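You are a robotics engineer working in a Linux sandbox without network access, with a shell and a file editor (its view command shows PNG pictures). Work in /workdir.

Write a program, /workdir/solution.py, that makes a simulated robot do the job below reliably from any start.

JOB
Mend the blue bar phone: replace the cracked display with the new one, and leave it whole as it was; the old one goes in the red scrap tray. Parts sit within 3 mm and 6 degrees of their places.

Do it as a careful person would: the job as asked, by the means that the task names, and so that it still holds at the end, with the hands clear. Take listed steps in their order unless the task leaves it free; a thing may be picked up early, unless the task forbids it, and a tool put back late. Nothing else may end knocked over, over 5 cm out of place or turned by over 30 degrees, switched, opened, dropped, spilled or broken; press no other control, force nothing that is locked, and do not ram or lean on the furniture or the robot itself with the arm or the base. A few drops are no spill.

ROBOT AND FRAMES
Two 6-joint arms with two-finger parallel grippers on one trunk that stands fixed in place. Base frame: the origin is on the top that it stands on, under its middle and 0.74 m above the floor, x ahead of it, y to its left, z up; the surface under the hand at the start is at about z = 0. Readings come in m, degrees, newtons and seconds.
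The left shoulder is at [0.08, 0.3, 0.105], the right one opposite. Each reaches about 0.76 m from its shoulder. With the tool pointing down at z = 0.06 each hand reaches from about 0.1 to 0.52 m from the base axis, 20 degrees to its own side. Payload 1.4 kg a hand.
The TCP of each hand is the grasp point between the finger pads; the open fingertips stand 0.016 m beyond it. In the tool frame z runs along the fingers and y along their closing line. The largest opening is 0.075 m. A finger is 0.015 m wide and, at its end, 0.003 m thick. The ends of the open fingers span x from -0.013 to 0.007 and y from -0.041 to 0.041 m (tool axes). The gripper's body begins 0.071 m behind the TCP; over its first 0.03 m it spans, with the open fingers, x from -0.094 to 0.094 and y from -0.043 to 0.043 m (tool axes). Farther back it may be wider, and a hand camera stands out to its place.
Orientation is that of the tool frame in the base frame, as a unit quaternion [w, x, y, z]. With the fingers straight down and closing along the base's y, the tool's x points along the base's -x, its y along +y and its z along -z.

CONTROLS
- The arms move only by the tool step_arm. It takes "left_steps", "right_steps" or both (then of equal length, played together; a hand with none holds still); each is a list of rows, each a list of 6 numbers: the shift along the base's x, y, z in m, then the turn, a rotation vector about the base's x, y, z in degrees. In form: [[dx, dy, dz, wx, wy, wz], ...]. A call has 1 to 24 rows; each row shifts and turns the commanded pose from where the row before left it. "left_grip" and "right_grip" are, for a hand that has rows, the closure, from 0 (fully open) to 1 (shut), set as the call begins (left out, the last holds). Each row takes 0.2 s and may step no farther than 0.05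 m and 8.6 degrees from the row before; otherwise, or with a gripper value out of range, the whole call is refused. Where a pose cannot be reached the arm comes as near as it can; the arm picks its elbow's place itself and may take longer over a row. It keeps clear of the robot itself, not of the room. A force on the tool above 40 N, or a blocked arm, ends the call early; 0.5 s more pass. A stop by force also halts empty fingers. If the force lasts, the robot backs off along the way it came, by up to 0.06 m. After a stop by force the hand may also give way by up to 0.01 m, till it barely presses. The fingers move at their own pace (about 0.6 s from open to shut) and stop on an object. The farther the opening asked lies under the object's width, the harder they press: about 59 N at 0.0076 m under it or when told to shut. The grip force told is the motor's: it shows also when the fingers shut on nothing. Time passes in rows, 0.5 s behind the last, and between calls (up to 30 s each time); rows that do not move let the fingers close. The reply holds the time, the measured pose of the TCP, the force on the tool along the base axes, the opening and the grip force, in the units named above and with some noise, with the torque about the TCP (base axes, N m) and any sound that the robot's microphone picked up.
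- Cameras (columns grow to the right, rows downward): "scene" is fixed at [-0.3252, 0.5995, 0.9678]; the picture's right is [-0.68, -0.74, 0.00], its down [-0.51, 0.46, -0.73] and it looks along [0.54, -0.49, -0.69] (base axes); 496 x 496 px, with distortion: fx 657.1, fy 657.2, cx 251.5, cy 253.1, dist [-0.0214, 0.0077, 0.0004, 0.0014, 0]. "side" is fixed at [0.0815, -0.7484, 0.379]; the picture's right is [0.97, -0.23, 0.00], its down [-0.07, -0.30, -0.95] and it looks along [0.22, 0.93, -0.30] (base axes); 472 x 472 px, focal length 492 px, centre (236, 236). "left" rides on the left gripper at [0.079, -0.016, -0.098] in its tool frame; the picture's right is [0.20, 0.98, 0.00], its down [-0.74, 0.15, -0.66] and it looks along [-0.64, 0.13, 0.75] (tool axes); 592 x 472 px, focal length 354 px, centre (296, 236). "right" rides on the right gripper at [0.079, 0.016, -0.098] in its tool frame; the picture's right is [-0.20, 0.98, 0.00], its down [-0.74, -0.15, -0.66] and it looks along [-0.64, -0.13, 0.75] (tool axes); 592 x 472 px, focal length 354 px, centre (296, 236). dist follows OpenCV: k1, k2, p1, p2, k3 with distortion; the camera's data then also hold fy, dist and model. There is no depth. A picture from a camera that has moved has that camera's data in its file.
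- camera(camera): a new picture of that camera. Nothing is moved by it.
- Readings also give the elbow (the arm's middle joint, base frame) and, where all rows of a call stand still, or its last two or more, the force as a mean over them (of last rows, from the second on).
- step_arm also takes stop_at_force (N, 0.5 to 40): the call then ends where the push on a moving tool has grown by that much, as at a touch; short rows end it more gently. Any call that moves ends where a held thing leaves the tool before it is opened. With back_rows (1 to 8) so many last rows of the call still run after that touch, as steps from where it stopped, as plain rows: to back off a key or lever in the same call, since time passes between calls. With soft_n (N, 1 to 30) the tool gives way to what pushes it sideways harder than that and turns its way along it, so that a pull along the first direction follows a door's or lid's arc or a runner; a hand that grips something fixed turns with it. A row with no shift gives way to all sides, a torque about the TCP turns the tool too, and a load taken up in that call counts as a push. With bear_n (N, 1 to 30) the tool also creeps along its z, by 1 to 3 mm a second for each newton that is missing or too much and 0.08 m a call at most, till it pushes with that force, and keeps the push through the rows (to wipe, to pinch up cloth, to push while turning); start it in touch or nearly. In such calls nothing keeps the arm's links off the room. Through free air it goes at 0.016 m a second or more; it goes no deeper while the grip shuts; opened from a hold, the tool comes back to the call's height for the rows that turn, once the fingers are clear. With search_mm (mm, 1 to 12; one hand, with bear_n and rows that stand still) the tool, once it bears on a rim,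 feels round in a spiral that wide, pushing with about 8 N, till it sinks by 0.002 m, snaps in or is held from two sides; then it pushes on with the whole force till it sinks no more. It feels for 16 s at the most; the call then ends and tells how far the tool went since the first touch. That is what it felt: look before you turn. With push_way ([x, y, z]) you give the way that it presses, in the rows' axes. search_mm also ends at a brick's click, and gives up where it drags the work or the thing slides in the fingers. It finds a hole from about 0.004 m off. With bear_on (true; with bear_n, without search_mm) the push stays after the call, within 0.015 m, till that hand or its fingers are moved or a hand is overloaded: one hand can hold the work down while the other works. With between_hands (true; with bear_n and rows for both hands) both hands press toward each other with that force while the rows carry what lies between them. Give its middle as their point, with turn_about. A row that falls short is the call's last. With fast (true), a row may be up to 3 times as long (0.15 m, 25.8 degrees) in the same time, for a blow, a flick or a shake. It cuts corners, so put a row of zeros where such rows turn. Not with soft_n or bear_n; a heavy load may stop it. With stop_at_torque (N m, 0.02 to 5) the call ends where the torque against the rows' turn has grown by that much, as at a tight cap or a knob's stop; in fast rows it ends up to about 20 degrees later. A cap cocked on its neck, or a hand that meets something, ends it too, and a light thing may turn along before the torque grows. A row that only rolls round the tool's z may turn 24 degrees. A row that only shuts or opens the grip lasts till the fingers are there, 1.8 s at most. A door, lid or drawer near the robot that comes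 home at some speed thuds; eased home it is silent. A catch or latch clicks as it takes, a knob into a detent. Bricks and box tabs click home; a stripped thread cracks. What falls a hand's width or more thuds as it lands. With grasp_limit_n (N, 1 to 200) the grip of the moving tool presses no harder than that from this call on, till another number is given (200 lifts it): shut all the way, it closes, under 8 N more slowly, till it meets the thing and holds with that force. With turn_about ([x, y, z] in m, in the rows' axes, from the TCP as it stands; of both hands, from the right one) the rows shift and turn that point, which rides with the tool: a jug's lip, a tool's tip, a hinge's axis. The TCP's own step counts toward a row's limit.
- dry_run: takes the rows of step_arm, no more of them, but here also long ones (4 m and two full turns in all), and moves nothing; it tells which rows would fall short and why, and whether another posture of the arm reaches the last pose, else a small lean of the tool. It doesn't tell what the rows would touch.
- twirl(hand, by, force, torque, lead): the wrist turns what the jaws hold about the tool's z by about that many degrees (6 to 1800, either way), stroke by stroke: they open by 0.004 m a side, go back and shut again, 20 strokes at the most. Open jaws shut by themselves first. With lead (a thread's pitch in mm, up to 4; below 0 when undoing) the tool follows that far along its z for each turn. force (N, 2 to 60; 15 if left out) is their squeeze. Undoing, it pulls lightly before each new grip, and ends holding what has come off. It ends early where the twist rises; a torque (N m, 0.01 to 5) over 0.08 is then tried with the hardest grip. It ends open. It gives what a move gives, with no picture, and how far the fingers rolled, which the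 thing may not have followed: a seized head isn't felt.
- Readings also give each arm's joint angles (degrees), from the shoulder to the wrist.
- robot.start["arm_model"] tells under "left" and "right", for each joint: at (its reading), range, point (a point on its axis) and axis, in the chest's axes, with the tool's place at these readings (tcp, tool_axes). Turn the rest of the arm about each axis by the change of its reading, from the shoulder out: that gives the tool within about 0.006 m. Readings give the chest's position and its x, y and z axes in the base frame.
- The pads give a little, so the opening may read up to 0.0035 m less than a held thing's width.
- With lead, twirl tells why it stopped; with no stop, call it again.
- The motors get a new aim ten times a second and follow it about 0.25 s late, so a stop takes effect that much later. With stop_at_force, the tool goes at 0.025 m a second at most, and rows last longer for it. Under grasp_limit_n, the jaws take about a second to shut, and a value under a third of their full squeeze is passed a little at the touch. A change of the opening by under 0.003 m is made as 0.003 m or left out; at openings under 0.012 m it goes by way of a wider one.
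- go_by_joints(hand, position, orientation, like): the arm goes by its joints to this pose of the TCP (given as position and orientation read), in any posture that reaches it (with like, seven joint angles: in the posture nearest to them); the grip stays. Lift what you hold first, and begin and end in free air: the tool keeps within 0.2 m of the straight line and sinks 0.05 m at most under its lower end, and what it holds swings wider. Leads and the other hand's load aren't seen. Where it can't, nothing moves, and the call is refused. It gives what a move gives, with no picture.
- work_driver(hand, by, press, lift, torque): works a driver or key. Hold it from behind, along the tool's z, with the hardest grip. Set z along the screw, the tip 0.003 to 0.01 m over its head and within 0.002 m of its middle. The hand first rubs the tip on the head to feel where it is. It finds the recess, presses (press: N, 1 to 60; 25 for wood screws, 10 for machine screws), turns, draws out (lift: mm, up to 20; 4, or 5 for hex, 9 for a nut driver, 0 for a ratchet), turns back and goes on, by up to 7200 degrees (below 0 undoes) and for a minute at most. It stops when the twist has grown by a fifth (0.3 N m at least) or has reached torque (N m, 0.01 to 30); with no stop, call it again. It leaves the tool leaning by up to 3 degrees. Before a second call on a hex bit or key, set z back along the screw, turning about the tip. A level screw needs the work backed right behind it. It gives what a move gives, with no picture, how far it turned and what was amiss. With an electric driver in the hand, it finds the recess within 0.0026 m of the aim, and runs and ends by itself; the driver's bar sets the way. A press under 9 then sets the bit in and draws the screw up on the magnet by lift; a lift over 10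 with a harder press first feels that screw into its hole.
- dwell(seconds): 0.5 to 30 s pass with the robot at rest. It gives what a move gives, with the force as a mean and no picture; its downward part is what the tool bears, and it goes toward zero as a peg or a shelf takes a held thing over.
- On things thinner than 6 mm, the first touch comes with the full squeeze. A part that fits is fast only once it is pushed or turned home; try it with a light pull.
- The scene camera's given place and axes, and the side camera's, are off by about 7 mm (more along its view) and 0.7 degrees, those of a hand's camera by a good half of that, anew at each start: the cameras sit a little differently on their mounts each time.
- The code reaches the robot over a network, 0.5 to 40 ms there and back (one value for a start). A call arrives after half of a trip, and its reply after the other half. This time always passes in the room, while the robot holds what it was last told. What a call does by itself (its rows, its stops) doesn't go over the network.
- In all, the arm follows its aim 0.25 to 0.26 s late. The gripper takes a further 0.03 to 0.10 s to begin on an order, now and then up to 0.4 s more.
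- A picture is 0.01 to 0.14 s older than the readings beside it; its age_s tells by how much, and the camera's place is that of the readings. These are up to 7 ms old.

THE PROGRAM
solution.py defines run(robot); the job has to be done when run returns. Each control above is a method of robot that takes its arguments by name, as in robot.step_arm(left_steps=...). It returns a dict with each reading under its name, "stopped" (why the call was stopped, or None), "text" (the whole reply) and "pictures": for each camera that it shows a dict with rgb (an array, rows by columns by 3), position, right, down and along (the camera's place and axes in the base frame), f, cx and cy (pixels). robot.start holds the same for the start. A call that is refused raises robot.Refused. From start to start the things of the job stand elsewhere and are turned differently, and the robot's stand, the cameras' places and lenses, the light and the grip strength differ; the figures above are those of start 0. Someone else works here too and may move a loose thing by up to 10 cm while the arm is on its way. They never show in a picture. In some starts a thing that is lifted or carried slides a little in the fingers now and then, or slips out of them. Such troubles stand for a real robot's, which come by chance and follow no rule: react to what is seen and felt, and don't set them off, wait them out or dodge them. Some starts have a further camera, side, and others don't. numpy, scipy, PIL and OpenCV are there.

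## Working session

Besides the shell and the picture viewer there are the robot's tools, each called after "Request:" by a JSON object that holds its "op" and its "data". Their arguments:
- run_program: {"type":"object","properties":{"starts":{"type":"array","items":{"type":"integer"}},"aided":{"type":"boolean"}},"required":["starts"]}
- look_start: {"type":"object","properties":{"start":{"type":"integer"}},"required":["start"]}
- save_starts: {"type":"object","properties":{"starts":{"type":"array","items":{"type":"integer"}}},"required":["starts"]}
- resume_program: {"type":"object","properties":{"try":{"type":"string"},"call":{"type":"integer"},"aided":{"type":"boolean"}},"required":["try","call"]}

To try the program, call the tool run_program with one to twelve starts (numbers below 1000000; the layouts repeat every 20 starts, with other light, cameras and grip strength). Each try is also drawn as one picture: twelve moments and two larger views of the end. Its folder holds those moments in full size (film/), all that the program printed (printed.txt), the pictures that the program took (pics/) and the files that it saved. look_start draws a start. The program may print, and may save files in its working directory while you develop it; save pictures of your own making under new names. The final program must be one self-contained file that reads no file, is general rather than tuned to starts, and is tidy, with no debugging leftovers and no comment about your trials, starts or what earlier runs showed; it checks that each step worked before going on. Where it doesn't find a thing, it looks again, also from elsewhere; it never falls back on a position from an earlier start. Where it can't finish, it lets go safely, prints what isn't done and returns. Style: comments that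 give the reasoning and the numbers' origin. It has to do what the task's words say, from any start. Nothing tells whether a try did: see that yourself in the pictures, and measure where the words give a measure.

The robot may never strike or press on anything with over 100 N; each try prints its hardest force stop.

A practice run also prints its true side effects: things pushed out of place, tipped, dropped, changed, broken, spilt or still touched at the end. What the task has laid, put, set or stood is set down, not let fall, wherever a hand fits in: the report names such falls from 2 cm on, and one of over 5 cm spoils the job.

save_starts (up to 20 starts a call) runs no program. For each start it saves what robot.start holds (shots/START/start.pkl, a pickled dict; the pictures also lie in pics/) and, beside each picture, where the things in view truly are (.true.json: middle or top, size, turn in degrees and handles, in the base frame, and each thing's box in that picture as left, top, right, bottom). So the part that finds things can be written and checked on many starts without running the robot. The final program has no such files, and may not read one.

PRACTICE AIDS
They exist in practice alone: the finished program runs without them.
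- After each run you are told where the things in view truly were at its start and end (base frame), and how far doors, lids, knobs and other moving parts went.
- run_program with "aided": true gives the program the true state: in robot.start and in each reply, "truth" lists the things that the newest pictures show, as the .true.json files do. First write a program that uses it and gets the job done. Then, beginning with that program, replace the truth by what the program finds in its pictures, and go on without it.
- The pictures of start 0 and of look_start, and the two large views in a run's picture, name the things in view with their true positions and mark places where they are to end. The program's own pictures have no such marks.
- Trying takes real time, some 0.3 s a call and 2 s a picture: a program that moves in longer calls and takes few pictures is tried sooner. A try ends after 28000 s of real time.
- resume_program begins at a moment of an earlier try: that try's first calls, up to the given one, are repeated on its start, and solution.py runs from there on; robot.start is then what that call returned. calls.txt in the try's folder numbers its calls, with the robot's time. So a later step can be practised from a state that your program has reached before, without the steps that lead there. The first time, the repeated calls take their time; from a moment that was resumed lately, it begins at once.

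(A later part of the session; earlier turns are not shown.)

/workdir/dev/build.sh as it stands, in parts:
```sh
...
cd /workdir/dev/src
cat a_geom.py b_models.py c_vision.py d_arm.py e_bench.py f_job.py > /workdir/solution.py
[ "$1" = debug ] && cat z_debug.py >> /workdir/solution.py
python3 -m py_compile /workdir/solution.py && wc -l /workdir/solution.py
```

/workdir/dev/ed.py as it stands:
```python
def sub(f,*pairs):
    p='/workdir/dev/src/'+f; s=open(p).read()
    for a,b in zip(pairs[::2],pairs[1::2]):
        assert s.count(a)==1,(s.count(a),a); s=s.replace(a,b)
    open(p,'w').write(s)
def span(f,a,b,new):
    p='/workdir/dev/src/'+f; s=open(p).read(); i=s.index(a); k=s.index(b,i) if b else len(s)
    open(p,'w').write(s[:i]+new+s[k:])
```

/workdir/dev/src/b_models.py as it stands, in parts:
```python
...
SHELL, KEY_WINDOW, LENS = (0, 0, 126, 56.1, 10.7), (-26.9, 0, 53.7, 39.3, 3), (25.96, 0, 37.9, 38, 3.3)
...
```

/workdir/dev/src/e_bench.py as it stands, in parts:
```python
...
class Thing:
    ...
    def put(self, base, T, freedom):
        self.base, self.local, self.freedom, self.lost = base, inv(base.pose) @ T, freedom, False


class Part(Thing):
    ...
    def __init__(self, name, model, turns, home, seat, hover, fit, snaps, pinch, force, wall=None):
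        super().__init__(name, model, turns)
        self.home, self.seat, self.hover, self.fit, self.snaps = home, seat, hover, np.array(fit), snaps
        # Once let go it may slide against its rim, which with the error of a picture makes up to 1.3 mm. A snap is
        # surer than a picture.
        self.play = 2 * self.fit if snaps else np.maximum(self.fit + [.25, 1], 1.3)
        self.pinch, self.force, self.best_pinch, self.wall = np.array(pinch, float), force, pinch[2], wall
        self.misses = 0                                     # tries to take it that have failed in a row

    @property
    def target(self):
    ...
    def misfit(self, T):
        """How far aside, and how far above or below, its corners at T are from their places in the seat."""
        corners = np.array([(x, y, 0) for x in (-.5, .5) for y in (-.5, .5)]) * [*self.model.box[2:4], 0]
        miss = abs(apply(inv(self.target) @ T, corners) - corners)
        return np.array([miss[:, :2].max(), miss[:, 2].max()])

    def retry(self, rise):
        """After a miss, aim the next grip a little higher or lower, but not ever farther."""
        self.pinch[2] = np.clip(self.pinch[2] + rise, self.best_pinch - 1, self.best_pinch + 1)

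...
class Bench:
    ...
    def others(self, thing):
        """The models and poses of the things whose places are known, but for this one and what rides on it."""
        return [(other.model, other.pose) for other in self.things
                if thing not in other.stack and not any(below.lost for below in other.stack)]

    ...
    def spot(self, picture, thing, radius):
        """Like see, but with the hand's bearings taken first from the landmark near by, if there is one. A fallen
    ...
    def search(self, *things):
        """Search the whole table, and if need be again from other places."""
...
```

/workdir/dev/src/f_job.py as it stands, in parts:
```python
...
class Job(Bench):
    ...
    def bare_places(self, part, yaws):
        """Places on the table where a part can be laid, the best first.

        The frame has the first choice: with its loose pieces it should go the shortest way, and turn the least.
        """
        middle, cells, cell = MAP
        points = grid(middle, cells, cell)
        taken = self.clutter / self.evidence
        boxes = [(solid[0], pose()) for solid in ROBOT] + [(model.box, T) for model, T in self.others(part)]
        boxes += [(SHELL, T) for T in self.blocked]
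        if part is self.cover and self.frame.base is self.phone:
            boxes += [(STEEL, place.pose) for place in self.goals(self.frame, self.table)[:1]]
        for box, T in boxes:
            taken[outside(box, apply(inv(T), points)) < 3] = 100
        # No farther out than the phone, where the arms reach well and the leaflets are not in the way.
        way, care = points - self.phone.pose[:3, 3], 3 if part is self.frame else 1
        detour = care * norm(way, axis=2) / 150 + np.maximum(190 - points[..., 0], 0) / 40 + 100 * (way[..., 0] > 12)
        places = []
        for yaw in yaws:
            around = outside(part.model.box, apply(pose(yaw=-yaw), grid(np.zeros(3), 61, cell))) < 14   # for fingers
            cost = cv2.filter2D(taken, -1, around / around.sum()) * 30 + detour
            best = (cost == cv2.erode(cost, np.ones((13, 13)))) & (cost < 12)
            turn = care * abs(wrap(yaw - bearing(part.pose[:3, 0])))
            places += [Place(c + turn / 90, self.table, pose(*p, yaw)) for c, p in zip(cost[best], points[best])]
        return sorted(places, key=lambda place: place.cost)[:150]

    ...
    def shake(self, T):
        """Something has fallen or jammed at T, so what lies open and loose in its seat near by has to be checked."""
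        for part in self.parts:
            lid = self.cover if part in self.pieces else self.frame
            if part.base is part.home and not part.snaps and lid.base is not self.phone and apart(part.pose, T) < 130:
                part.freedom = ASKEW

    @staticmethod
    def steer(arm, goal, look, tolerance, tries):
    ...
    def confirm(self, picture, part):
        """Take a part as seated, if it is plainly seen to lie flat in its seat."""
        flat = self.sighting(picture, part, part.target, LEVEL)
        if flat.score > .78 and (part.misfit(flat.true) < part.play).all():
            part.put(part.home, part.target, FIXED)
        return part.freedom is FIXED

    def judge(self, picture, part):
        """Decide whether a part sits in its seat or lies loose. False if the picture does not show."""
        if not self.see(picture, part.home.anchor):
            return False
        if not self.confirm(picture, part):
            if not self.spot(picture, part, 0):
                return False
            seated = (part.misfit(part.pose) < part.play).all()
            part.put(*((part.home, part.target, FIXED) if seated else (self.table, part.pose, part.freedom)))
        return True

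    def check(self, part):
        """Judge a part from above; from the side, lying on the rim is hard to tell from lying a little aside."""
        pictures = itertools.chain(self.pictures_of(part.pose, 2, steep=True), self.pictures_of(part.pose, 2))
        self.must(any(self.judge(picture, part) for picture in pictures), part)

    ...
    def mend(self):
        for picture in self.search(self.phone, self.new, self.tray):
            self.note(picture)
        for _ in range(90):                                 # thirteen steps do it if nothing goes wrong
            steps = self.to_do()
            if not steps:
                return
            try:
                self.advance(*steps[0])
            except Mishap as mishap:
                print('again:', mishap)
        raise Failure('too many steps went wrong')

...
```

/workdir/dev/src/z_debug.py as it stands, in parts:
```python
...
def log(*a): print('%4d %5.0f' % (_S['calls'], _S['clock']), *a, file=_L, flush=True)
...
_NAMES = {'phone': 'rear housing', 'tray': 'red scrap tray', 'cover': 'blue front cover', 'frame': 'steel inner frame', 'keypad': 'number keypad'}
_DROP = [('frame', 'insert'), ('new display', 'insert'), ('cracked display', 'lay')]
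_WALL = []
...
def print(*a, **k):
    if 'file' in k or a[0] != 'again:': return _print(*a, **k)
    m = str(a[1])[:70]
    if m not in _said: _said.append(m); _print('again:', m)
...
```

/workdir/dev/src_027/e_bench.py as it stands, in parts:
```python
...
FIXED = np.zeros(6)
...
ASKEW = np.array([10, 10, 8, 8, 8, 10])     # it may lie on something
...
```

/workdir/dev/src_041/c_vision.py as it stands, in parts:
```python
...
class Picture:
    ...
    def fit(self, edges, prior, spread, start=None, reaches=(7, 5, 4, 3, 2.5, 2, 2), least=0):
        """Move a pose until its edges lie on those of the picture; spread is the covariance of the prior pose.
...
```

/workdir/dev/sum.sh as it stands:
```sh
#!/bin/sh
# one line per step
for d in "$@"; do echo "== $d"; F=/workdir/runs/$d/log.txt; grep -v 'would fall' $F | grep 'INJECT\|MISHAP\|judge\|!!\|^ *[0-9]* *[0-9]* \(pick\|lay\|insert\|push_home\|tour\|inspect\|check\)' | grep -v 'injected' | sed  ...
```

View /tmp/m.png

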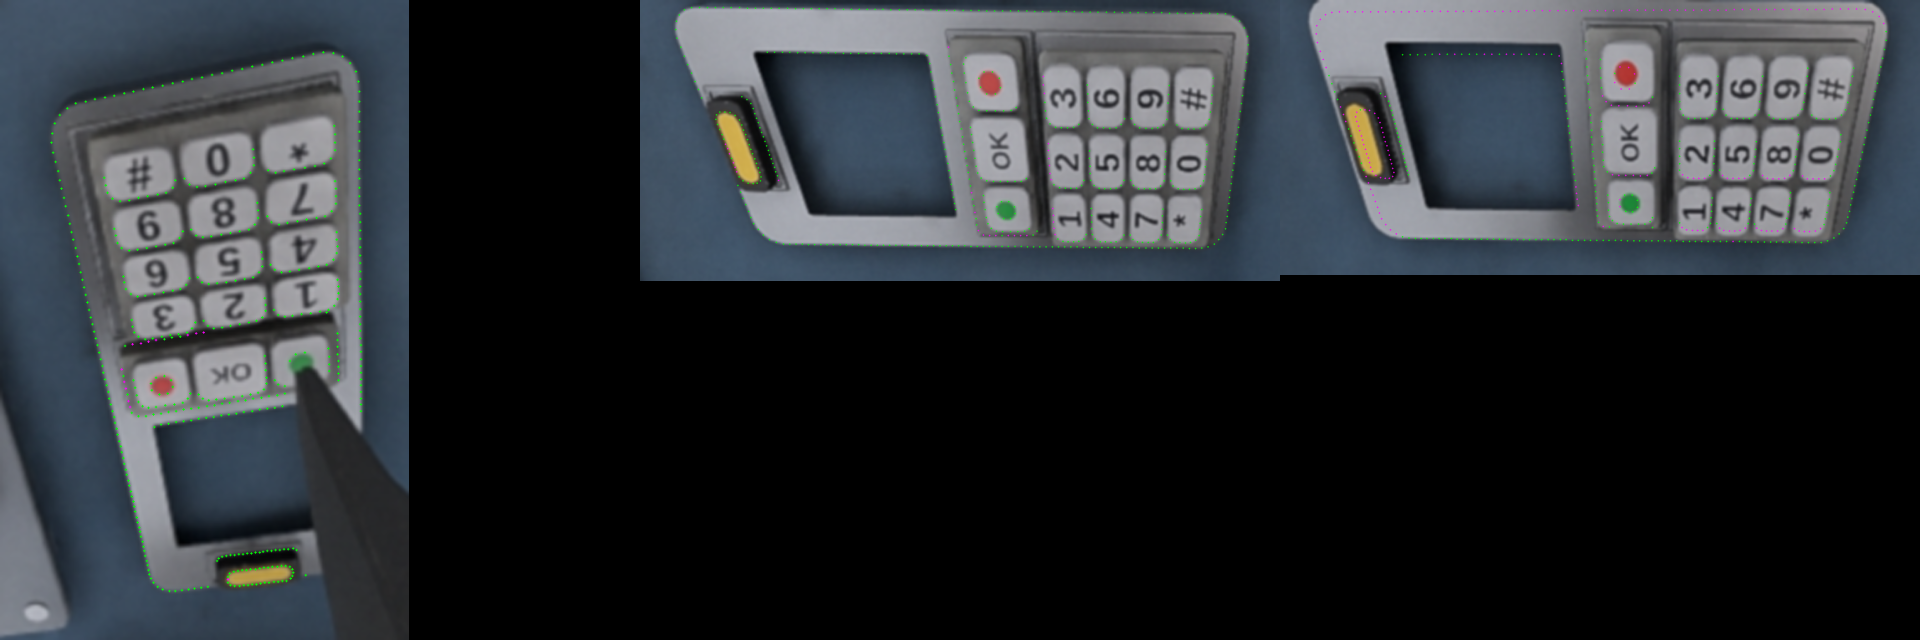

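```bash
cd /workdir/dev; cat > t43.py <<'E'
import re,glob,collections,numpy as np
R=collections.defaultdict(list)
for f in sorted(glob.glob('/workdir/runs/0[34]*/log.txt')):
    L=open(f).read().splitlines()
    for a,b in zip(L,L[1:]):
        m=re.search(r'misfit (keypad|call ke|earpiec) \[(\S+) (\S+)\] \[(.*?)\] TRUE rel \[(.*?)\] tilt (\d+) z \[(\S+), (\S+)\]',a); c=re.search(r'confirm #(\d+) .* score (\S+)',b)
        if m and c:
            o=[float(x) for x in m[4].split()]; R[m[1],(m[6]=='0' and round(float(m[8])*1e3) in ({'earpiec':(11,27,28)}.get(m[1],(13,29))))].append((float(m[2]),o[0],o[1],o[5],float(c[2]),f.split('/')[3],c[1],m[5],m[6],m[7],m[8]))
for k in sorted(R):
    A=np.array([r[:5] for r in R[k]]); print(k,len(A),'misfit',np.percentile(A[:,0],[0,50,90,97,100]).round(2),'x',np.percentile(A[:,1],[0,5,50,95,100]).round(2),'y',np.percentile(A[:,2],[0,5,50,95,100]).round(2),'score',np.percentile(A[:,4],[0,10,50]).round(2))
    for r in sorted(R[k],reverse=k[1])[:7]: print('    ',r)
E
python3 t43.py
```

```text
('call ke', False) 3 misfit [1.77 1.78 2.06 2.11 2.13] x [-0.51 -0.49 -0.29  0.16  0.21] y [1.58 1.58 1.6  1.85 1.88] score [0.92 0.92 0.94]
     (1.77, 0.21, 1.58, -1.42, 0.92, '038_start38', '95', '0.0 2.0 -1.0', '1', '0.023', '0.03')
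     (1.78, -0.51, 1.6, 1.36, 0.98, '036_start38', '100', '-1.0 2.0 1.0', '1', '0.023', '0.03')
     (2.13, -0.29, 1.88, 1.89, 0.94, '038_start43', '93', '0.0 2.0 2.0', '1', '0.023', '0.03')
('call ke', True) 55 misfit [0.01 0.48 0.85 1.11 1.25] x [-0.57 -0.43  0.19  0.49  0.98] y [-0.94 -0.44  0.07  0.81  1.18] score [0.8  0.85 0.97]
     (1.25, 0.98, 0.47, -0.75, 0.86, '039_start46', '84', '-0.0 0.9 1.0', '0', '0.023', '0.029')
     (1.2, 0.19, 1.18, -0.16, 0.91, '040_start48', '50', '0.0 0.0 0.0', '0', '0.006', '0.013')
     (1.06, 0.2, 1.03, -0.22, 0.92, '040_start48', '44', '0.0 0.0 0.0', '0', '0.006', '0.013')
     (0.94, 0.39, -0.94, -0.01, 0.82, '042_start50', '166', '0.0 -0.1 0.0', '0', '0.006', '0.013')
     (0.93, 0.15, 0.92, -0.07, 0.88, '040_start48', '71', '0.0 0.0 0.0', '0', '0.006', '0.013')
     (0.88, -0.32, -0.12, 1.53, 0.99, '037_start39', '91', '0.0 0.1 -1.0', '0', '0.023', '0.029')
     (0.81, 0.04, 0.77, 0.33, 1.0, '039_start45', '39', '-1.2 -0.0 -0.0', '0', '0.006', '0.013')
('earpiec', False) 10 misfit [0.55 1.66 2.59 2.69 2.73] x [-1.71 -1.18  0.07  0.56  0.56] y [-2.04 -1.73  0.26  2.49  2.58] score [0.89 0.94 0.98]
     (0.55, -0.31, 0.46, 1.2, 1.0, '037_start39', '60', '-0.8 0.1 -2.0', '3', '0.006', '0.012')
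     (0.6, 0.56, -0.03, -0.26, 0.89, '037_start43', '43', '0.9 -0.5 -2.0', '3', '0.006', '0.012')
     (0.72, -0.09, -0.58, -1.86, 0.95, '037_start43', '79', '0.9 -0.5 -2.0', '3', '0.023', '0.028')
     (1.36, -0.53, 0.06, -4.74, 0.97, '037_start39', '40', '-0.1 -0.5 -8.0', '3', '0.006', '0.012')
     (1.45, 0.56, -1.35, -1.33, 1.0, '038_start39', '38', '-0.1 -2.0 -1.0', '3', '0.023', '0.028')
     (1.87, -1.71, 0.53, 0.95, 0.94, '038_start43', '78', '-2.1 0.0 1.0', '9', '0.023', '0.028')
     (2.37, 0.38, 2.25, 1.62, 1.0, '036_start39', '65', '-0.1 3.0 2.0', '3', '0.023', '0.028')
('earpiec', True) 54 misfit [0.07 0.38 0.7  0.98 2.22] x [-1.17 -0.43 -0.05  0.41  0.56] y [-0.79 -0.59  0.06  0.67  2.17] score [0.82 0.89 1.  ]
     (2.22, -0.41, 2.17, 0.82, 1.0, '037_start39', '100', '-0.1 2.5 -1.0', '0', '0.006', '0.011')
     (1.17, -1.17, 0.08, -0.04, 1.0, '039_start46', '72', '-1.1 -0.2 -0.0', '0', '0.006', '0.011')
     (0.84, 0.34, -0.79, -0.74, 0.95, '039_start44', '90', '-0.1 -1.0 0.0', '0', '0.023', '0.027')
     (0.75, 0.43, 0.71, 0.62, 1.0, '042_start50', '167', '-0.1 -0.1 0.0', '0', '0.006', '0.011')
     (0.72, -0.3, 0.67, 0.71, 0.82, '039_start45', '102', '-0.1 0.0 0.0', '0', '0.023', '0.027')
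     (0.7, 0.08, -0.6, 1.4, 1.0, '040_start49', '118', '-0.1 0.0 2.0', '0', '0.023', '0.027')
     (0.69, -0.07, 0.67, -0.29, 0.95, '042_start52', '86', '-0.1 0.0 -1.0', '0', '0.023', '0.027')
('keypad', False) 6 misfit [0.11 1.57 1.86 1.88 1.89] x [-1.08 -0.86  0.3   0.9   0.95] y [0.07 0.28 0.99 1.34 1.35] score [0.9  0.9  0.98]
     (0.11, 0.01, 0.07, -0.12, 0.99, '037_start39', '91', '1.0 1.6 -2.0', '1', '0.023', '0.03')
     (1.01, 0.77, 0.94, 0.2, 0.9, '042_start50', '36', '1.0 2.0 0.0', '1', '0.006', '0.014')
     (1.41, -0.21, 0.9, 1.52, 0.98, '042_start50', '165', '-0.0 1.4 2.0', '1', '0.006', '0.014')
     (1.73, 0.95, 1.04, 2.07, 0.9, '042_start47', '83', '1.0 1.4 2.0', '2', '0.006', '0.014')
     (1.83, 0.6, 1.29, -1.64, 0.97, '037_start39', '134', '0.0 1.6 -2.0', '1', '0.006', '0.014')
     (1.89, -1.08, 1.35, 1.63, 1.0, '036_start39', '96', '0.0 2.0 2.0', '1', '0.023', '0.03')
('keypad', True) 55 misfit [0.05 0.41 0.9  1.02 1.28] x [-0.61 -0.42  0.05  0.43  0.55] y [-1.18 -0.75  0.06  0.82  0.96] score [0.9  0.95 0.99]
     (1.28, -0.2, -1.18, -0.31, 0.99, '042_start50', '197', '0.0 -0.6 -1.0', '0', '0.006', '0.013')
     (1.08, 0.08, -0.88, 0.61, 0.99, '037_start39', '185', '-0.0 0.4 0.0', '0', '0.006', '0.013')
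     (0.98, -0.07, 0.82, -0.47, 0.98, '038_start38', '123', '1.0 0.0 0.0', '0', '0.023', '0.029')
     (0.98, -0.43, 0.95, -0.1, 0.97, '036_start39', '126', '0.0 0.0 0.0', '0', '0.023', '0.029')
     (0.97, -0.41, 0.96, 0.03, 0.99, '040_start49', '116', '0.0 0.0 0.0', '0', '0.023', '0.029')
     (0.92, 0.36, -0.82, -0.31, 0.99, '041_start50', '37', '1.0 -0.2 -0.0', '0', '0.006', '0.013')
     (0.88, 0.55, 0.83, 0.14, 0.9, '039_start46', '37', '0.8 0.3 0.0', '0', '0.006', '0.013')
```

```bash
cd /workdir/dev; python3 - <<'E'
exec(open('/workdir/dev/ed.py').read())
sub('e_bench.py','''        # Once let go it may slide against its rim, which with the error of a picture makes up to 1.3 mm. A snap is
        # surer than a picture.
        self.play = 2 * self.fit if snaps else np.maximum(self.fit + [.25, 1], 1.3)
''','','''        self.misses = 0                                     # tries to take it that have failed in a row
''','''        self.misses = 0                                     # tries to take it that have failed in a row
        self.jolted = 0                                     # 1 after a fall, and less each time that it is put right
''','''    def retry(self, rise):''','''    def seated_at(self, T):
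        """Once let go it may slide against its rim, which with the error of a picture makes up to 1.3 mm; but a
        piece that a fall has thrown onto the rim may seem only 0.8 mm off. A snap is surer than a picture."""
        play = 2 * self.fit if self.snaps else [1.3 - .55 * self.jolted, self.fit[1] + 1]
        return (self.misfit(T) < play).all()

    def retry(self, rise):''')
sub('f_job.py','''        if flat.score > .78 and (part.misfit(flat.true) < part.play).all():
            part.put(part.home, part.target, FIXED)
''','''        if flat.score > .78 and part.seated_at(flat.true):
            part.put(part.home, flat.true if part.jolted else part.target, FIXED)
''','''            seated = (part.misfit(part.pose) < part.play).all()
            part.put(*((part.home, part.target, FIXED) if seated else (self.table, part.pose, part.freedom)))
''','''            seated = part.seated_at(part.pose)
            part.put(*((part.home, part.target, FIXED) if seated else (self.table, part.pose, part.freedom)))
            part.jolted = max(0, part.jolted - (not seated) / 3)
''','''                part.freedom = ASKEW

    @staticmethod''','''                part.freedom, part.jolted = ASKEW, part in self.pieces

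    @staticmethod''','''[(model.box, T) for model, T in self.others(part)]
        boxes += [(SHELL, T) for T in self.blocked]
''','''[(SHELL, T) for T in self.blocked]
        boxes += [(thing.model.box, thing.pose) for thing in self.things if part not in thing.stack]
''','for _ in range(90):                                 #','for _ in range(150):                                #')
E
grep -n "play\b" src/[ef]*.py | head; sed -n '/def shake/,/staticmethod/p' src/f_job.py; ./sum.sh 042_start50 | cut -c1-110 | tail -n +74 | head -60
```

```text
src/e_bench.py:80:        play = 2 * self.fit if self.snaps else [1.3 - .55 * self.jolted, self.fit[1] + 1]
src/e_bench.py:81:        return (self.misfit(T) < play).all()
src/e_bench.py:112:                              for name, model in (('cracked display', CRACKED), ('new display', WHOLE)))
src/f_job.py:278:        """Put a part into its seat. Most have half a millimetre of play and nothing that guides them in."""
src/f_job.py:369:        # A display that has fallen may lie on the pieces; otherwise a piece may have fallen into the displays' way.
    def shake(self, T):
        """Something has fallen or jammed at T, so what lies open and loose in its seat near by has to be checked."""
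        for part in self.parts:
            lid = self.cover if part in self.pieces else self.frame
            if part.base is part.home and not part.snaps and lid.base is not self.phone and apart(part.pose, T) < 130:
                part.freedom, part.jolted = ASKEW, part in self.pieces

    @staticmethod
893 judge strip frame [0.1 4.2 1.0] tilt 2 z006
901 judge strip frame [0.1 4.2 1.0] tilt 2 z006
904 judge strip table [0.1 4.2 1.0] tilt 2 z006
905 push_home left strip (-0 0 18.5 y0 t0.0)
911 MISHAP the strip is not where it was
911 inspect strip (227 30 6.7 y-4 t0.0) 140.0 3.0
926 push_home right strip (-0 0 18.5 y0 t0.0)
965 check strip
973 judge strip frame [-0.0 -0.8 0.0] tilt 0 z006
982 judge strip frame [-0.0 -0.8 0.0] tilt 0 z006
986 judge strip frame [-0.0 -0.8 0.0] tilt 0 z006
986 check cracked display
990 judge cracked display phone [0.0 0.0 0.0] tilt 0 z016
992 pick left cracked display (-0 0 19.0 y0 t0.0)
1034 lay left cracked display tray (294 244 4.0 y-64 t0.0)
1035 INJECT drop at row 10 of 24
1037 inspect cracked display (215 -48 0.0 y-19 t0.1) 140.0 3.0
1051 pick left cracked display (0 0 19.0 y-90 t0.0)
1081 lay left cracked display tray (294 244 4.0 y86 t0.0)
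1097 check keypad
1102 judge keypad table [-0.0 1.4 2.0] tilt 1 z006
1102 check strip
1105 judge strip frame [0.0 -0.1 0.0] tilt 0 z006
1105 check earpiece
1108 judge earpiece frame [-0.1 -0.1 0.0] tilt 0 z006
1110 pick left keypad (-0 0 18.5 y0 t0.0)
1137 insert left keypad
1156 check keypad
1160 judge keypad frame [1.0 0.4 -1.0] tilt 0 z006
1162 pick left new display (-0 0 19.0 y0 t0.0)
1179 insert left new display
1180 INJECT drop at row 12 of 24
1182 inspect new display (216 54 0.0 y-114 t0.5) 140.0 3.0
1191 pick right new display (-0 -0 19.0 y90 t0.0)
1229 insert right new display
1276 check keypad
1284 judge keypad frame [0.0 -0.6 -1.0] tilt 0 z006
1284 check strip
1287 judge strip frame [0.0 -1.1 0.0] tilt 0 z006
1287 check earpiece
1290 judge earpiece frame [-0.1 -0.1 0.0] tilt 0 z006
1290 check new display
1299 judge new display phone [0.0 0.0 0.0] tilt 0 z016
1301 pick right frame (-5 0 18.9 y0 t10.0)
1329 insert right frame
1330 INJECT drop at row 14 of 21
1332 inspect frame (233 -73 0.0 y2 t0.3) 140.0 3.0
1346 pick left frame (-8 0 18.3 y0 t0.0)
1362 lay left frame table (229 98 0.0 y1 t0.0)
1379 check keypad
1384 judge keypad frame [-0.0 0.9 0.0] tilt 0 z006
1384 check strip
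1387 judge strip frame [0.0 0.3 0.0] tilt 0 z006
1387 check earpiece
1390 judge earpiece frame [-0.0 0.3 0.0] tilt 0 z006
1390 check new display
1398 judge new display phone [0.0 1.0 0.0] tilt 0 z016
1400 pick left frame (-8 0 18.3 y0 t0.0)
1419 insert left frame
1448 !! None ['heard: snap']
```

```bash
cd /workdir/dev; python3 - <<'E'
exec(open('/workdir/dev/ed.py').read())
sub('f_job.py','flat.true if part.jolted else part.target, FIXED)','flat.true if part in self.pieces else part.target, FIXED)')
span('f_job.py','''        if not self.confirm(picture, part):
            if not self.spot''','    def check(','''        if not self.confirm(picture, part):
            if not self.spot(picture, part, 0):
                return False
            if part.seated_at(part.pose):
                part.put(part.home, part.target, FIXED)
            else:
                part.put(self.table, part.pose, part.freedom)
        part.jolted = 0 if part.freedom is FIXED else max(0, part.jolted - 1 / 3)
        return True

''')
sub('z_debug.py',"_DROP = [('frame', 'insert'), ('new display', 'insert'), ('cracked display', 'lay')]","_DROP = [('frame', 'lay'), ('cover', 'insert'), ('new display', 'insert')]")
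E
./build.sh debug
```

```text
1702 /workdir/solution.py
```

Request:
{"op": "run_program", "data": {"starts": [55,56,57,58,60,61], "aided": true}}

```text
start 55: the program ran to its end; ended at 929 s after 717 calls; force stops 0; side effects: none; picture: runs/043_start55/film.png
truly, at the start (base frame, m): new display middle [0.509, -0.154, 0.003], turned 74.0 degrees; call key strip middle [0.35, -0.08, 0.026], turned -90.0 degrees; number keypad middle [0.32, -0.08, 0.026], turned -90.0 degrees; rear housing middle [0.356, -0.08, 0.014], turned -90.0 degrees; steel inner frame middle [0.356, -0.08, 0.02], turned -90.0 degrees; blue front cover middle [0.356, -0.08, 0.023], turned -90.0 degrees; cracked display middle [0.38, -0.08, 0.019], turned -90.0 degrees; scrap tray top [0.249, 0.031, 0.004], turned -95.0 degrees; bar phone leaflet middle [0.555, 0.161, 0.133], turned -88.0 degrees; gold phone body middle [0.296, -0.48, 0.004], turned -90.0 degrees; red pressure plate middle [0.451, -0.52, 0.017], turned 0.0 degrees; screen press leaflet middle [0.619, -0.495, 0.133], turned -90.0 degrees; new white screen middle [0.296, -0.57, 0.015], turned -90.0 degrees; screen rest middle [0.296, -0.57, 0.007], turned -90.0 degrees; red scrap tray middle [0.249, 0.031, 0.01], turned -95.0 degrees
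truly, at the end (base frame, m): new display middle [0.38, -0.08, 0.019], turned -90.0 degrees; earpiece middle [0.408, -0.081, 0.025], turned -90.0 degrees; call key strip middle [0.35, -0.08, 0.026], turned -90.0 degrees; number keypad middle [0.321, -0.08, 0.026], turned -90.0 degrees; rear housing middle [0.356, -0.08, 0.014], turned -90.0 degrees; steel inner frame middle [0.356, -0.08, 0.02], turned -90.0 degrees; blue front cover middle [0.356, -0.08, 0.023], turned -90.0 degrees; cracked display middle [0.255, 0.029, 0.007], turned -36.0 degrees; scrap tray top [0.254, 0.029, 0.004], turned -96.0 degrees; gold phone body middle [0.296, -0.48, 0.004], turned -90.0 degrees; new white screen middle [0.296, -0.57, 0.015], turned -90.0 degrees; screen rest middle [0.296, -0.57, 0.007], turned -90.0 degrees; red pressure plate middle [0.451, -0.52, 0.017], turned 0.0 degrees; red scrap tray middle [0.254, 0.029, 0.01], turned -96.0 degrees; screen press leaflet middle [0.619, -0.495, 0.133], turned -90.0 degrees; bar phone leaflet middle [0.555, 0.161, 0.133], turned -88.0 degrees
again: the right arm: injected: the held thing left the tool
again: the fingers cannot get round the frame
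again: the right arm: stopped in row 3 (right hand): the held thing left the 
again: the new display is not where it was
again: the right arm: stopped in row 21 (right hand): the held thing left the
done
calls 717 pics 124 clock 929 cpu 82 real 1072

start 56: the program ran to its end; ended at 1294 s after 929 calls; force stops 0; side effects: press leaflet was pushed out of place; picture: runs/043_start56/film.png
truly, at the start (base frame, m): new display middle [0.111, -0.118, 0.003], turned -17.0 degrees; call key strip middle [0.2, -0.03, 0.026], turned -90.0 degrees; number keypad middle [0.17, -0.03, 0.026], turned -90.0 degrees; rear housing middle [0.206, -0.03, 0.014], turned -90.0 degrees; steel inner frame middle [0.206, -0.03, 0.02], turned -90.0 degrees; blue front cover middle [0.206, -0.03, 0.023], turned -90.0 degrees; cracked display middle [0.23, -0.03, 0.019], turned -90.0 degrees; scrap tray top [0.192, 0.153, 0.004], turned 160.0 degrees; red scrap tray middle [0.192, 0.153, 0.01], turned 160.0 degrees; red pressure plate middle [0.301, -0.47, 0.017], turned 0.0 degrees; screen press leaflet middle [0.469, -0.445, 0.133], turned -90.0 degrees; gold phone body middle [0.146, -0.43, 0.004], turned -90.0 degrees; bar phone leaflet middle [0.415, 0.032, 0.133], turned -81.0 degrees; new white screen middle [0.146, -0.52, 0.015], turned -90.0 degrees; screen rest middle [0.146, -0.52, 0.007], turned -90.0 degrees
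truly, at the end (base frame, m): new display middle [0.23, -0.03, 0.019], turned -90.0 degrees; call key strip middle [0.2, -0.029, 0.026], turned -90.0 degrees; number keypad middle [0.171, -0.03, 0.026], turned -90.0 degrees; rear housing middle [0.206, -0.03, 0.014], turned -90.0 degrees; steel inner frame middle [0.206, -0.03, 0.02], turned -90.0 degrees; blue front cover middle [0.206, -0.03, 0.023], turned -90.0 degrees; cracked display middle [0.192, 0.155, 0.007], turned -19.0 degrees; scrap tray top [0.192, 0.156, 0.004], turned 161.0 degrees; gold phone body middle [0.146, -0.43, 0.004], turned -90.0 degrees; new white screen middle [0.146, -0.52, 0.015], turned -90.0 degrees; screen rest middle [0.146, -0.52, 0.007], turned -90.0 degrees; red pressure plate middle [0.284, -0.514, 0.017], turned -29.0 degrees; bar phone leaflet middle [0.387, -0.252, 0.14], turned -65.0 degrees; red scrap tray middle [0.192, 0.156, 0.01], turned 161.0 degrees; screen press leaflet middle [0.485, -0.693, 0.133], turned -88.0 degrees
again: the right arm: injected: the held thing left the tool
again: the fingers missed the call key strip
again: the fingers cannot get round the frame
again: the left arm: injected: the held thing left the tool
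done
calls 929 pics 171 clock 1294 cpu 193 real 1470

start 57: the program ran to its end; ended at 743 s after 593 calls; force stops 0; side effects: none; picture: runs/043_start57/film.png
truly, at the start (base frame, m): new display middle [0.209, 0.382, 0.003], turned -102.0 degrees; earpiece middle [0.408, 0.22, 0.025], turned -90.0 degrees; call key strip middle [0.35, 0.22, 0.026], turned -90.0 degrees; number keypad middle [0.32, 0.22, 0.026], turned -90.0 degrees; rear housing middle [0.356, 0.22, 0.014], turned -90.0 degrees; steel inner frame middle [0.356, 0.22, 0.02], turned -90.0 degrees; blue front cover middle [0.356, 0.22, 0.023], turned -90.0 degrees; cracked display middle [0.38, 0.22, 0.019], turned -90.0 degrees; scrap tray top [0.185, 0.592, 0.004], turned -71.0 degrees; red pressure plate middle [0.451, -0.22, 0.017], turned 0.0 degrees; new white screen middle [0.296, -0.27, 0.015], turned -90.0 degrees; screen rest middle [0.296, -0.27, 0.007], turned -90.0 degrees; gold phone body middle [0.296, -0.18, 0.004], turned -90.0 degrees; bar phone leaflet middle [0.542, 0.478, 0.133], turned -90.0 degrees; screen press leaflet middle [0.619, -0.195, 0.133], turned -90.0 degrees; red scrap tray middle [0.185, 0.592, 0.01], turned -71.0 degrees
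truly, at the end (base frame, m): new display middle [0.38, 0.22, 0.019], turned -90.0 degrees; earpiece middle [0.408, 0.22, 0.025], turned -90.0 degrees; call key strip middle [0.35, 0.22, 0.026], turned -90.0 degrees; number keypad middle [0.321, 0.22, 0.026], turned -90.0 degrees; rear housing middle [0.356, 0.22, 0.014], turned -90.0 degrees; steel inner frame middle [0.356, 0.22, 0.02], turned -90.0 degrees; blue front cover middle [0.356, 0.22, 0.023], turned -90.0 degrees; cracked display middle [0.184, 0.594, 0.007], turned -11.0 degrees; scrap tray top [0.185, 0.592, 0.004], turned -71.0 degrees; new white screen middle [0.296, -0.27, 0.015], turned -90.0 degrees; screen rest middle [0.296, -0.27, 0.007], turned -90.0 degrees; red scrap tray middle [0.185, 0.592, 0.01], turned -71.0 degrees; gold phone body middle [0.296, -0.18, 0.004], turned -90.0 degrees; red pressure plate middle [0.451, -0.22, 0.017], turned 0.0 degrees; bar phone leaflet middle [0.542, 0.478, 0.133], turned -90.0 degrees
again: the left arm: injected: the held thing left the tool
again: the new display has moved
done
calls 593 pics 113 clock 742 cpu 97 real 920

start 58: the program ran to its end; ended at 1106 s after 777 calls; force stops 0; side effects: none; picture: runs/043_start58/film.png
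truly, at the start (base frame, m): new display middle [0.188, -0.002, 0.003], turned 120.0 degrees; earpiece middle [0.258, -0.13, 0.025], turned -90.0 degrees; call key strip middle [0.2, -0.13, 0.026], turned -90.0 degrees; number keypad middle [0.17, -0.13, 0.026], turned -90.0 degrees; rear housing middle [0.206, -0.13, 0.014], turned -90.0 degrees; steel inner frame middle [0.206, -0.13, 0.02], turned -90.0 degrees; blue front cover middle [0.206, -0.13, 0.023], turned -90.0 degrees; cracked display middle [0.23, -0.13, 0.019], turned -90.0 degrees; scrap tray top [0.138, 0.172, 0.004], turned -56.0 degrees; bar phone leaflet middle [0.411, -0.084, 0.133], turned -95.0 degrees; red scrap tray middle [0.138, 0.172, 0.01], turned -56.0 degrees; screen press leaflet middle [0.469, -0.545, 0.133], turned -90.0 degrees; gold phone body middle [0.146, -0.53, 0.004], turned -90.0 degrees; red pressure plate middle [0.301, -0.57, 0.017], turned 0.0 degrees; new white screen middle [0.146, -0.62, 0.015], turned -90.0 degrees; screen rest middle [0.146, -0.62, 0.007], turned -90.0 degrees
truly, at the end (base frame, m): new display middle [0.23, -0.13, 0.019], turned -90.0 degrees; earpiece middle [0.258, -0.131, 0.025], turned -89.0 degrees; call key strip middle [0.2, -0.13, 0.026], turned -90.0 degrees; number keypad middle [0.171, -0.13, 0.026], turned -90.0 degrees; rear housing middle [0.206, -0.13, 0.014], turned -90.0 degrees; steel inner frame middle [0.206, -0.13, 0.02], turned -90.0 degrees; blue front cover middle [0.206, -0.13, 0.023], turned -90.0 degrees; cracked display middle [0.137, 0.171, 0.007], turned 154.0 degrees; scrap tray top [0.138, 0.172, 0.004], turned -56.0 degrees; gold phone body middle [0.146, -0.53, 0.004], turned -90.0 degrees; red pressure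 plate middle [0.301, -0.57, 0.017], turned 0.0 degrees; new white screen middle [0.146, -0.62, 0.015], turned -90.0 degrees; screen rest middle [0.146, -0.62, 0.007], turned -90.0 degrees; red scrap tray middle [0.138, 0.172, 0.01], turned -56.0 degrees; screen press leaflet middle [0.469, -0.545, 0.133], turned -90.0 degrees; bar phone leaflet middle [0.447, -0.086, 0.133], turned -87.0 degrees
again: the right arm: injected: the held thing left the tool
again: the keypad is not where it was
again: the fingers missed the keypad
again: the left arm: injected: the held thing left the tool
again: the frame does not snap in
done
calls 777 pics 135 clock 1106 cpu 113 real 1246

start 60: the program ran to its end; ended at 1859 s after 1478 calls; force stops 0; side effects: none; picture: runs/043_start60/film.png
truly, at the start (base frame, m): new display middle [0.388, 0.01, 0.003], turned 46.0 degrees; call key strip middle [0.35, -0.13, 0.026], turned -90.0 degrees; number keypad middle [0.32, -0.13, 0.026], turned -90.0 degrees; rear housing middle [0.356, -0.13, 0.014], turned -90.0 degrees; steel inner frame middle [0.356, -0.13, 0.02], turned -90.0 degrees; blue front cover middle [0.356, -0.13, 0.023], turned -90.0 degrees; cracked display middle [0.38, -0.13, 0.019], turned -90.0 degrees; scrap tray top [0.218, 0.088, 0.004], turned -115.0 degrees; gold phone body middle [0.296, -0.53, 0.004], turned -90.0 degrees; red scrap tray middle [0.218, 0.088, 0.01], turned -115.0 degrees; red pressure plate middle [0.451, -0.57, 0.017], turned 0.0 degrees; screen press leaflet middle [0.619, -0.545, 0.133], turned -90.0 degrees; bar phone leaflet middle [0.617, 0.025, 0.133], turned -89.0 degrees; new white screen middle [0.296, -0.62, 0.015], turned -90.0 degrees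; screen rest middle [0.296, -0.62, 0.007], turned -90.0 degrees
truly, at the end (base frame, m): new display middle [0.38, -0.13, 0.019], turned -90.0 degrees; earpiece middle [0.408, -0.131, 0.025], turned -90.0 degrees; call key strip middle [0.35, -0.13, 0.026], turned -90.0 degrees; number keypad middle [0.32, -0.13, 0.026], turned -90.0 degrees; rear housing middle [0.356, -0.13, 0.014], turned -90.0 degrees; steel inner frame middle [0.356, -0.13, 0.02], turned -90.0 degrees; blue front cover middle [0.356, -0.13, 0.023], turned -90.0 degrees; cracked display middle [0.235, 0.083, 0.007], turned -23.0 degrees; scrap tray top [0.245, 0.09, 0.004], turned -110.0 degrees; gold phone body middle [0.296, -0.53, 0.004], turned -90.0 degrees; new white screen middle [0.296, -0.62, 0.015], turned -90.0 degrees; screen rest middle [0.296, -0.62, 0.007], turned -90.0 degrees; red scrap tray middle [0.245, 0.09, 0.01], turned -110.0 degrees; red pressure plate middle [0.451, -0.57, 0.017], turned 0.0 degrees; screen press leaflet middle [0.619, -0.545, 0.133], turned -90.0 degrees
again: the right arm: injected: the held thing left the tool
again: the right arm: stopped in row 12 (right hand): the held thing left the
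again: the fingers cannot get round the new display
again: the fingers missed the new display
again: the new display has moved
again: the new display does not go in
again: the cover has moved
done
calls 1478 pics 230 clock 1859 cpu 281 real 2090

start 61: the program ran to its end; ended at 1347 s after 873 calls; force stops 0; side effects: none; picture: runs/043_start61/film.png
truly, at the start (base frame, m): new display middle [0.304, 0.087, 0.003], turned 87.0 degrees; call key strip middle [0.35, -0.08, 0.026], turned -90.0 degrees; number keypad middle [0.32, -0.08, 0.026], turned -90.0 degrees; rear housing middle [0.356, -0.08, 0.014], turned -90.0 degrees; steel inner frame middle [0.356, -0.08, 0.02], turned -90.0 degrees; blue front cover middle [0.356, -0.08, 0.023], turned -90.0 degrees; cracked display middle [0.38, -0.08, 0.019], turned -90.0 degrees; red scrap tray middle [0.235, 0.214, 0.01], turned -122.0 degrees; gold phone body middle [0.296, -0.48, 0.004], turned -90.0 degrees; red pressure plate middle [0.451, -0.52, 0.017], turned 0.0 degrees; screen press leaflet middle [0.619, -0.495, 0.133], turned -90.0 degrees; new white screen middle [0.296, -0.57, 0.015], turned -90.0 degrees; screen rest middle [0.296, -0.57, 0.007], turned -90.0 degrees; bar phone leaflet middle [0.619, -0.019, 0.133], turned -91.0 degrees
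truly, at the end (base frame, m): new display middle [0.304, 0.087, 0.003], turned 87.0 degrees; earpiece middle [0.309, -0.201, 0.009], turned 72.0 degrees; call key strip middle [0.288, -0.181, 0.01], turned -84.0 degrees; number keypad middle [0.258, -0.185, 0.01], turned -84.0 degrees; rear housing middle [0.356, -0.08, 0.014], turned -90.0 degrees; steel inner frame middle [0.294, -0.181, 0.004], turned -84.0 degrees; blue front cover middle [0.282, 0.02, 0.006], turned -89.0 degrees; cracked display middle [0.38, -0.08, 0.019], turned -90.0 degrees; scrap tray top [0.235, 0.214, 0.004], turned -122.0 degrees; gold phone body middle [0.296, -0.48, 0.004], turned -90.0 degrees; new white screen middle [0.296, -0.57, 0.015], turned -90.0 degrees; screen rest middle [0.296, -0.57, 0.007], turned -90.0 degrees; red scrap tray middle [0.235, 0.214, 0.01], turned -122.0 degrees; red pressure plate middle [0.451, -0.52, 0.017], turned 0.0 degrees; screen press leaflet middle [0.619, -0.495, 0.133], turned -90.0 degrees
again: the right arm: injected: the held thing left the tool
again: the earpiece is not where it was
again: the fingers cannot get round the earpiece
again: the fingers missed the earpiece
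again: the earpiece has moved
stopped: the hands cannot bring the earpiece to the frame
not done: earpiece to frame, cracked display to tray, new display to phone, frame to phone, cover to phone
calls 873 pics 180 clock 1347 cpu 125 real 1315
```

```bash
cd /workdir/dev; cat moved.py; python3 moved.py 043_start56 043_start58 2>&1 | tail -30
```

```text
# when did things move (aided runs)
exec(open('/workdir/dev/lib.py').read())
for run in sys.argv[1:]:
    D=load(run); last={}
    for n,d in D.items():
        for k,t in d['truth'].items():
            if any(w in k for w in('leaflet','tray','pressure','gold','white','rest')):
                c=np.array(t['centre'])*1e3
                if k in last and norm(c-last[k])>1.5: print(run,n,k,last[k],c,d['side'],d['read'][:3,3] if 'read' in d else '')
                last[k]=c
043_start56 24 red scrap tray [192. 153.  10.] [192. 156.  10.] left [176.8  94.   70.6]
043_start56 150 bar phone leaflet [415.  32. 133.] [419.  33. 133.] left [213.4 346.9  37.4]
043_start56 168 red pressure plate [ 301. -470.   17.] [ 284. -514.   17.] left [207.7 -29.2  70.6]
043_start56 168 bar phone leaflet [419.  33. 133.] [ 344. -274.  167.] left [207.7 -29.2  70.6]
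043_start56 168 screen press leaflet [ 469. -445.  133.] [ 479. -680.  133.] left [207.7 -29.2  70.6]
043_start56 169 bar phone leaflet [ 344. -274.  167.] [ 352. -276.  163.] left [208.9 -30.9  56.9]
043_start56 169 screen press leaflet [ 479. -680.  133.] [ 482. -687.  133.] left [208.9 -30.9  56.9]
043_start56 170 bar phone leaflet [ 352. -276.  163.] [ 361. -276.  159.] left [206.8 -30.6  40.2]
043_start56 170 screen press leaflet [ 482. -687.  133.] [ 484. -692.  133.] left [206.8 -30.6  40.2]
043_start56 171 bar phone leaflet [ 361. -276.  159.] [ 364. -273.  157.] left [199.2  -3.4  82.6]
043_start58 32 bar phone leaflet [411. -84. 133.] [423. -83. 133.] right [ 240.7 -185.4   42.4]
043_start58 33 bar phone leaflet [423. -83. 133.] [427. -82. 133.] right [ 239.4 -179.6   30.8]
043_start58 99 bar phone leaflet [428. -83. 133.] [447. -86. 133.] right [ 203.4 -130.7   48.4]
```

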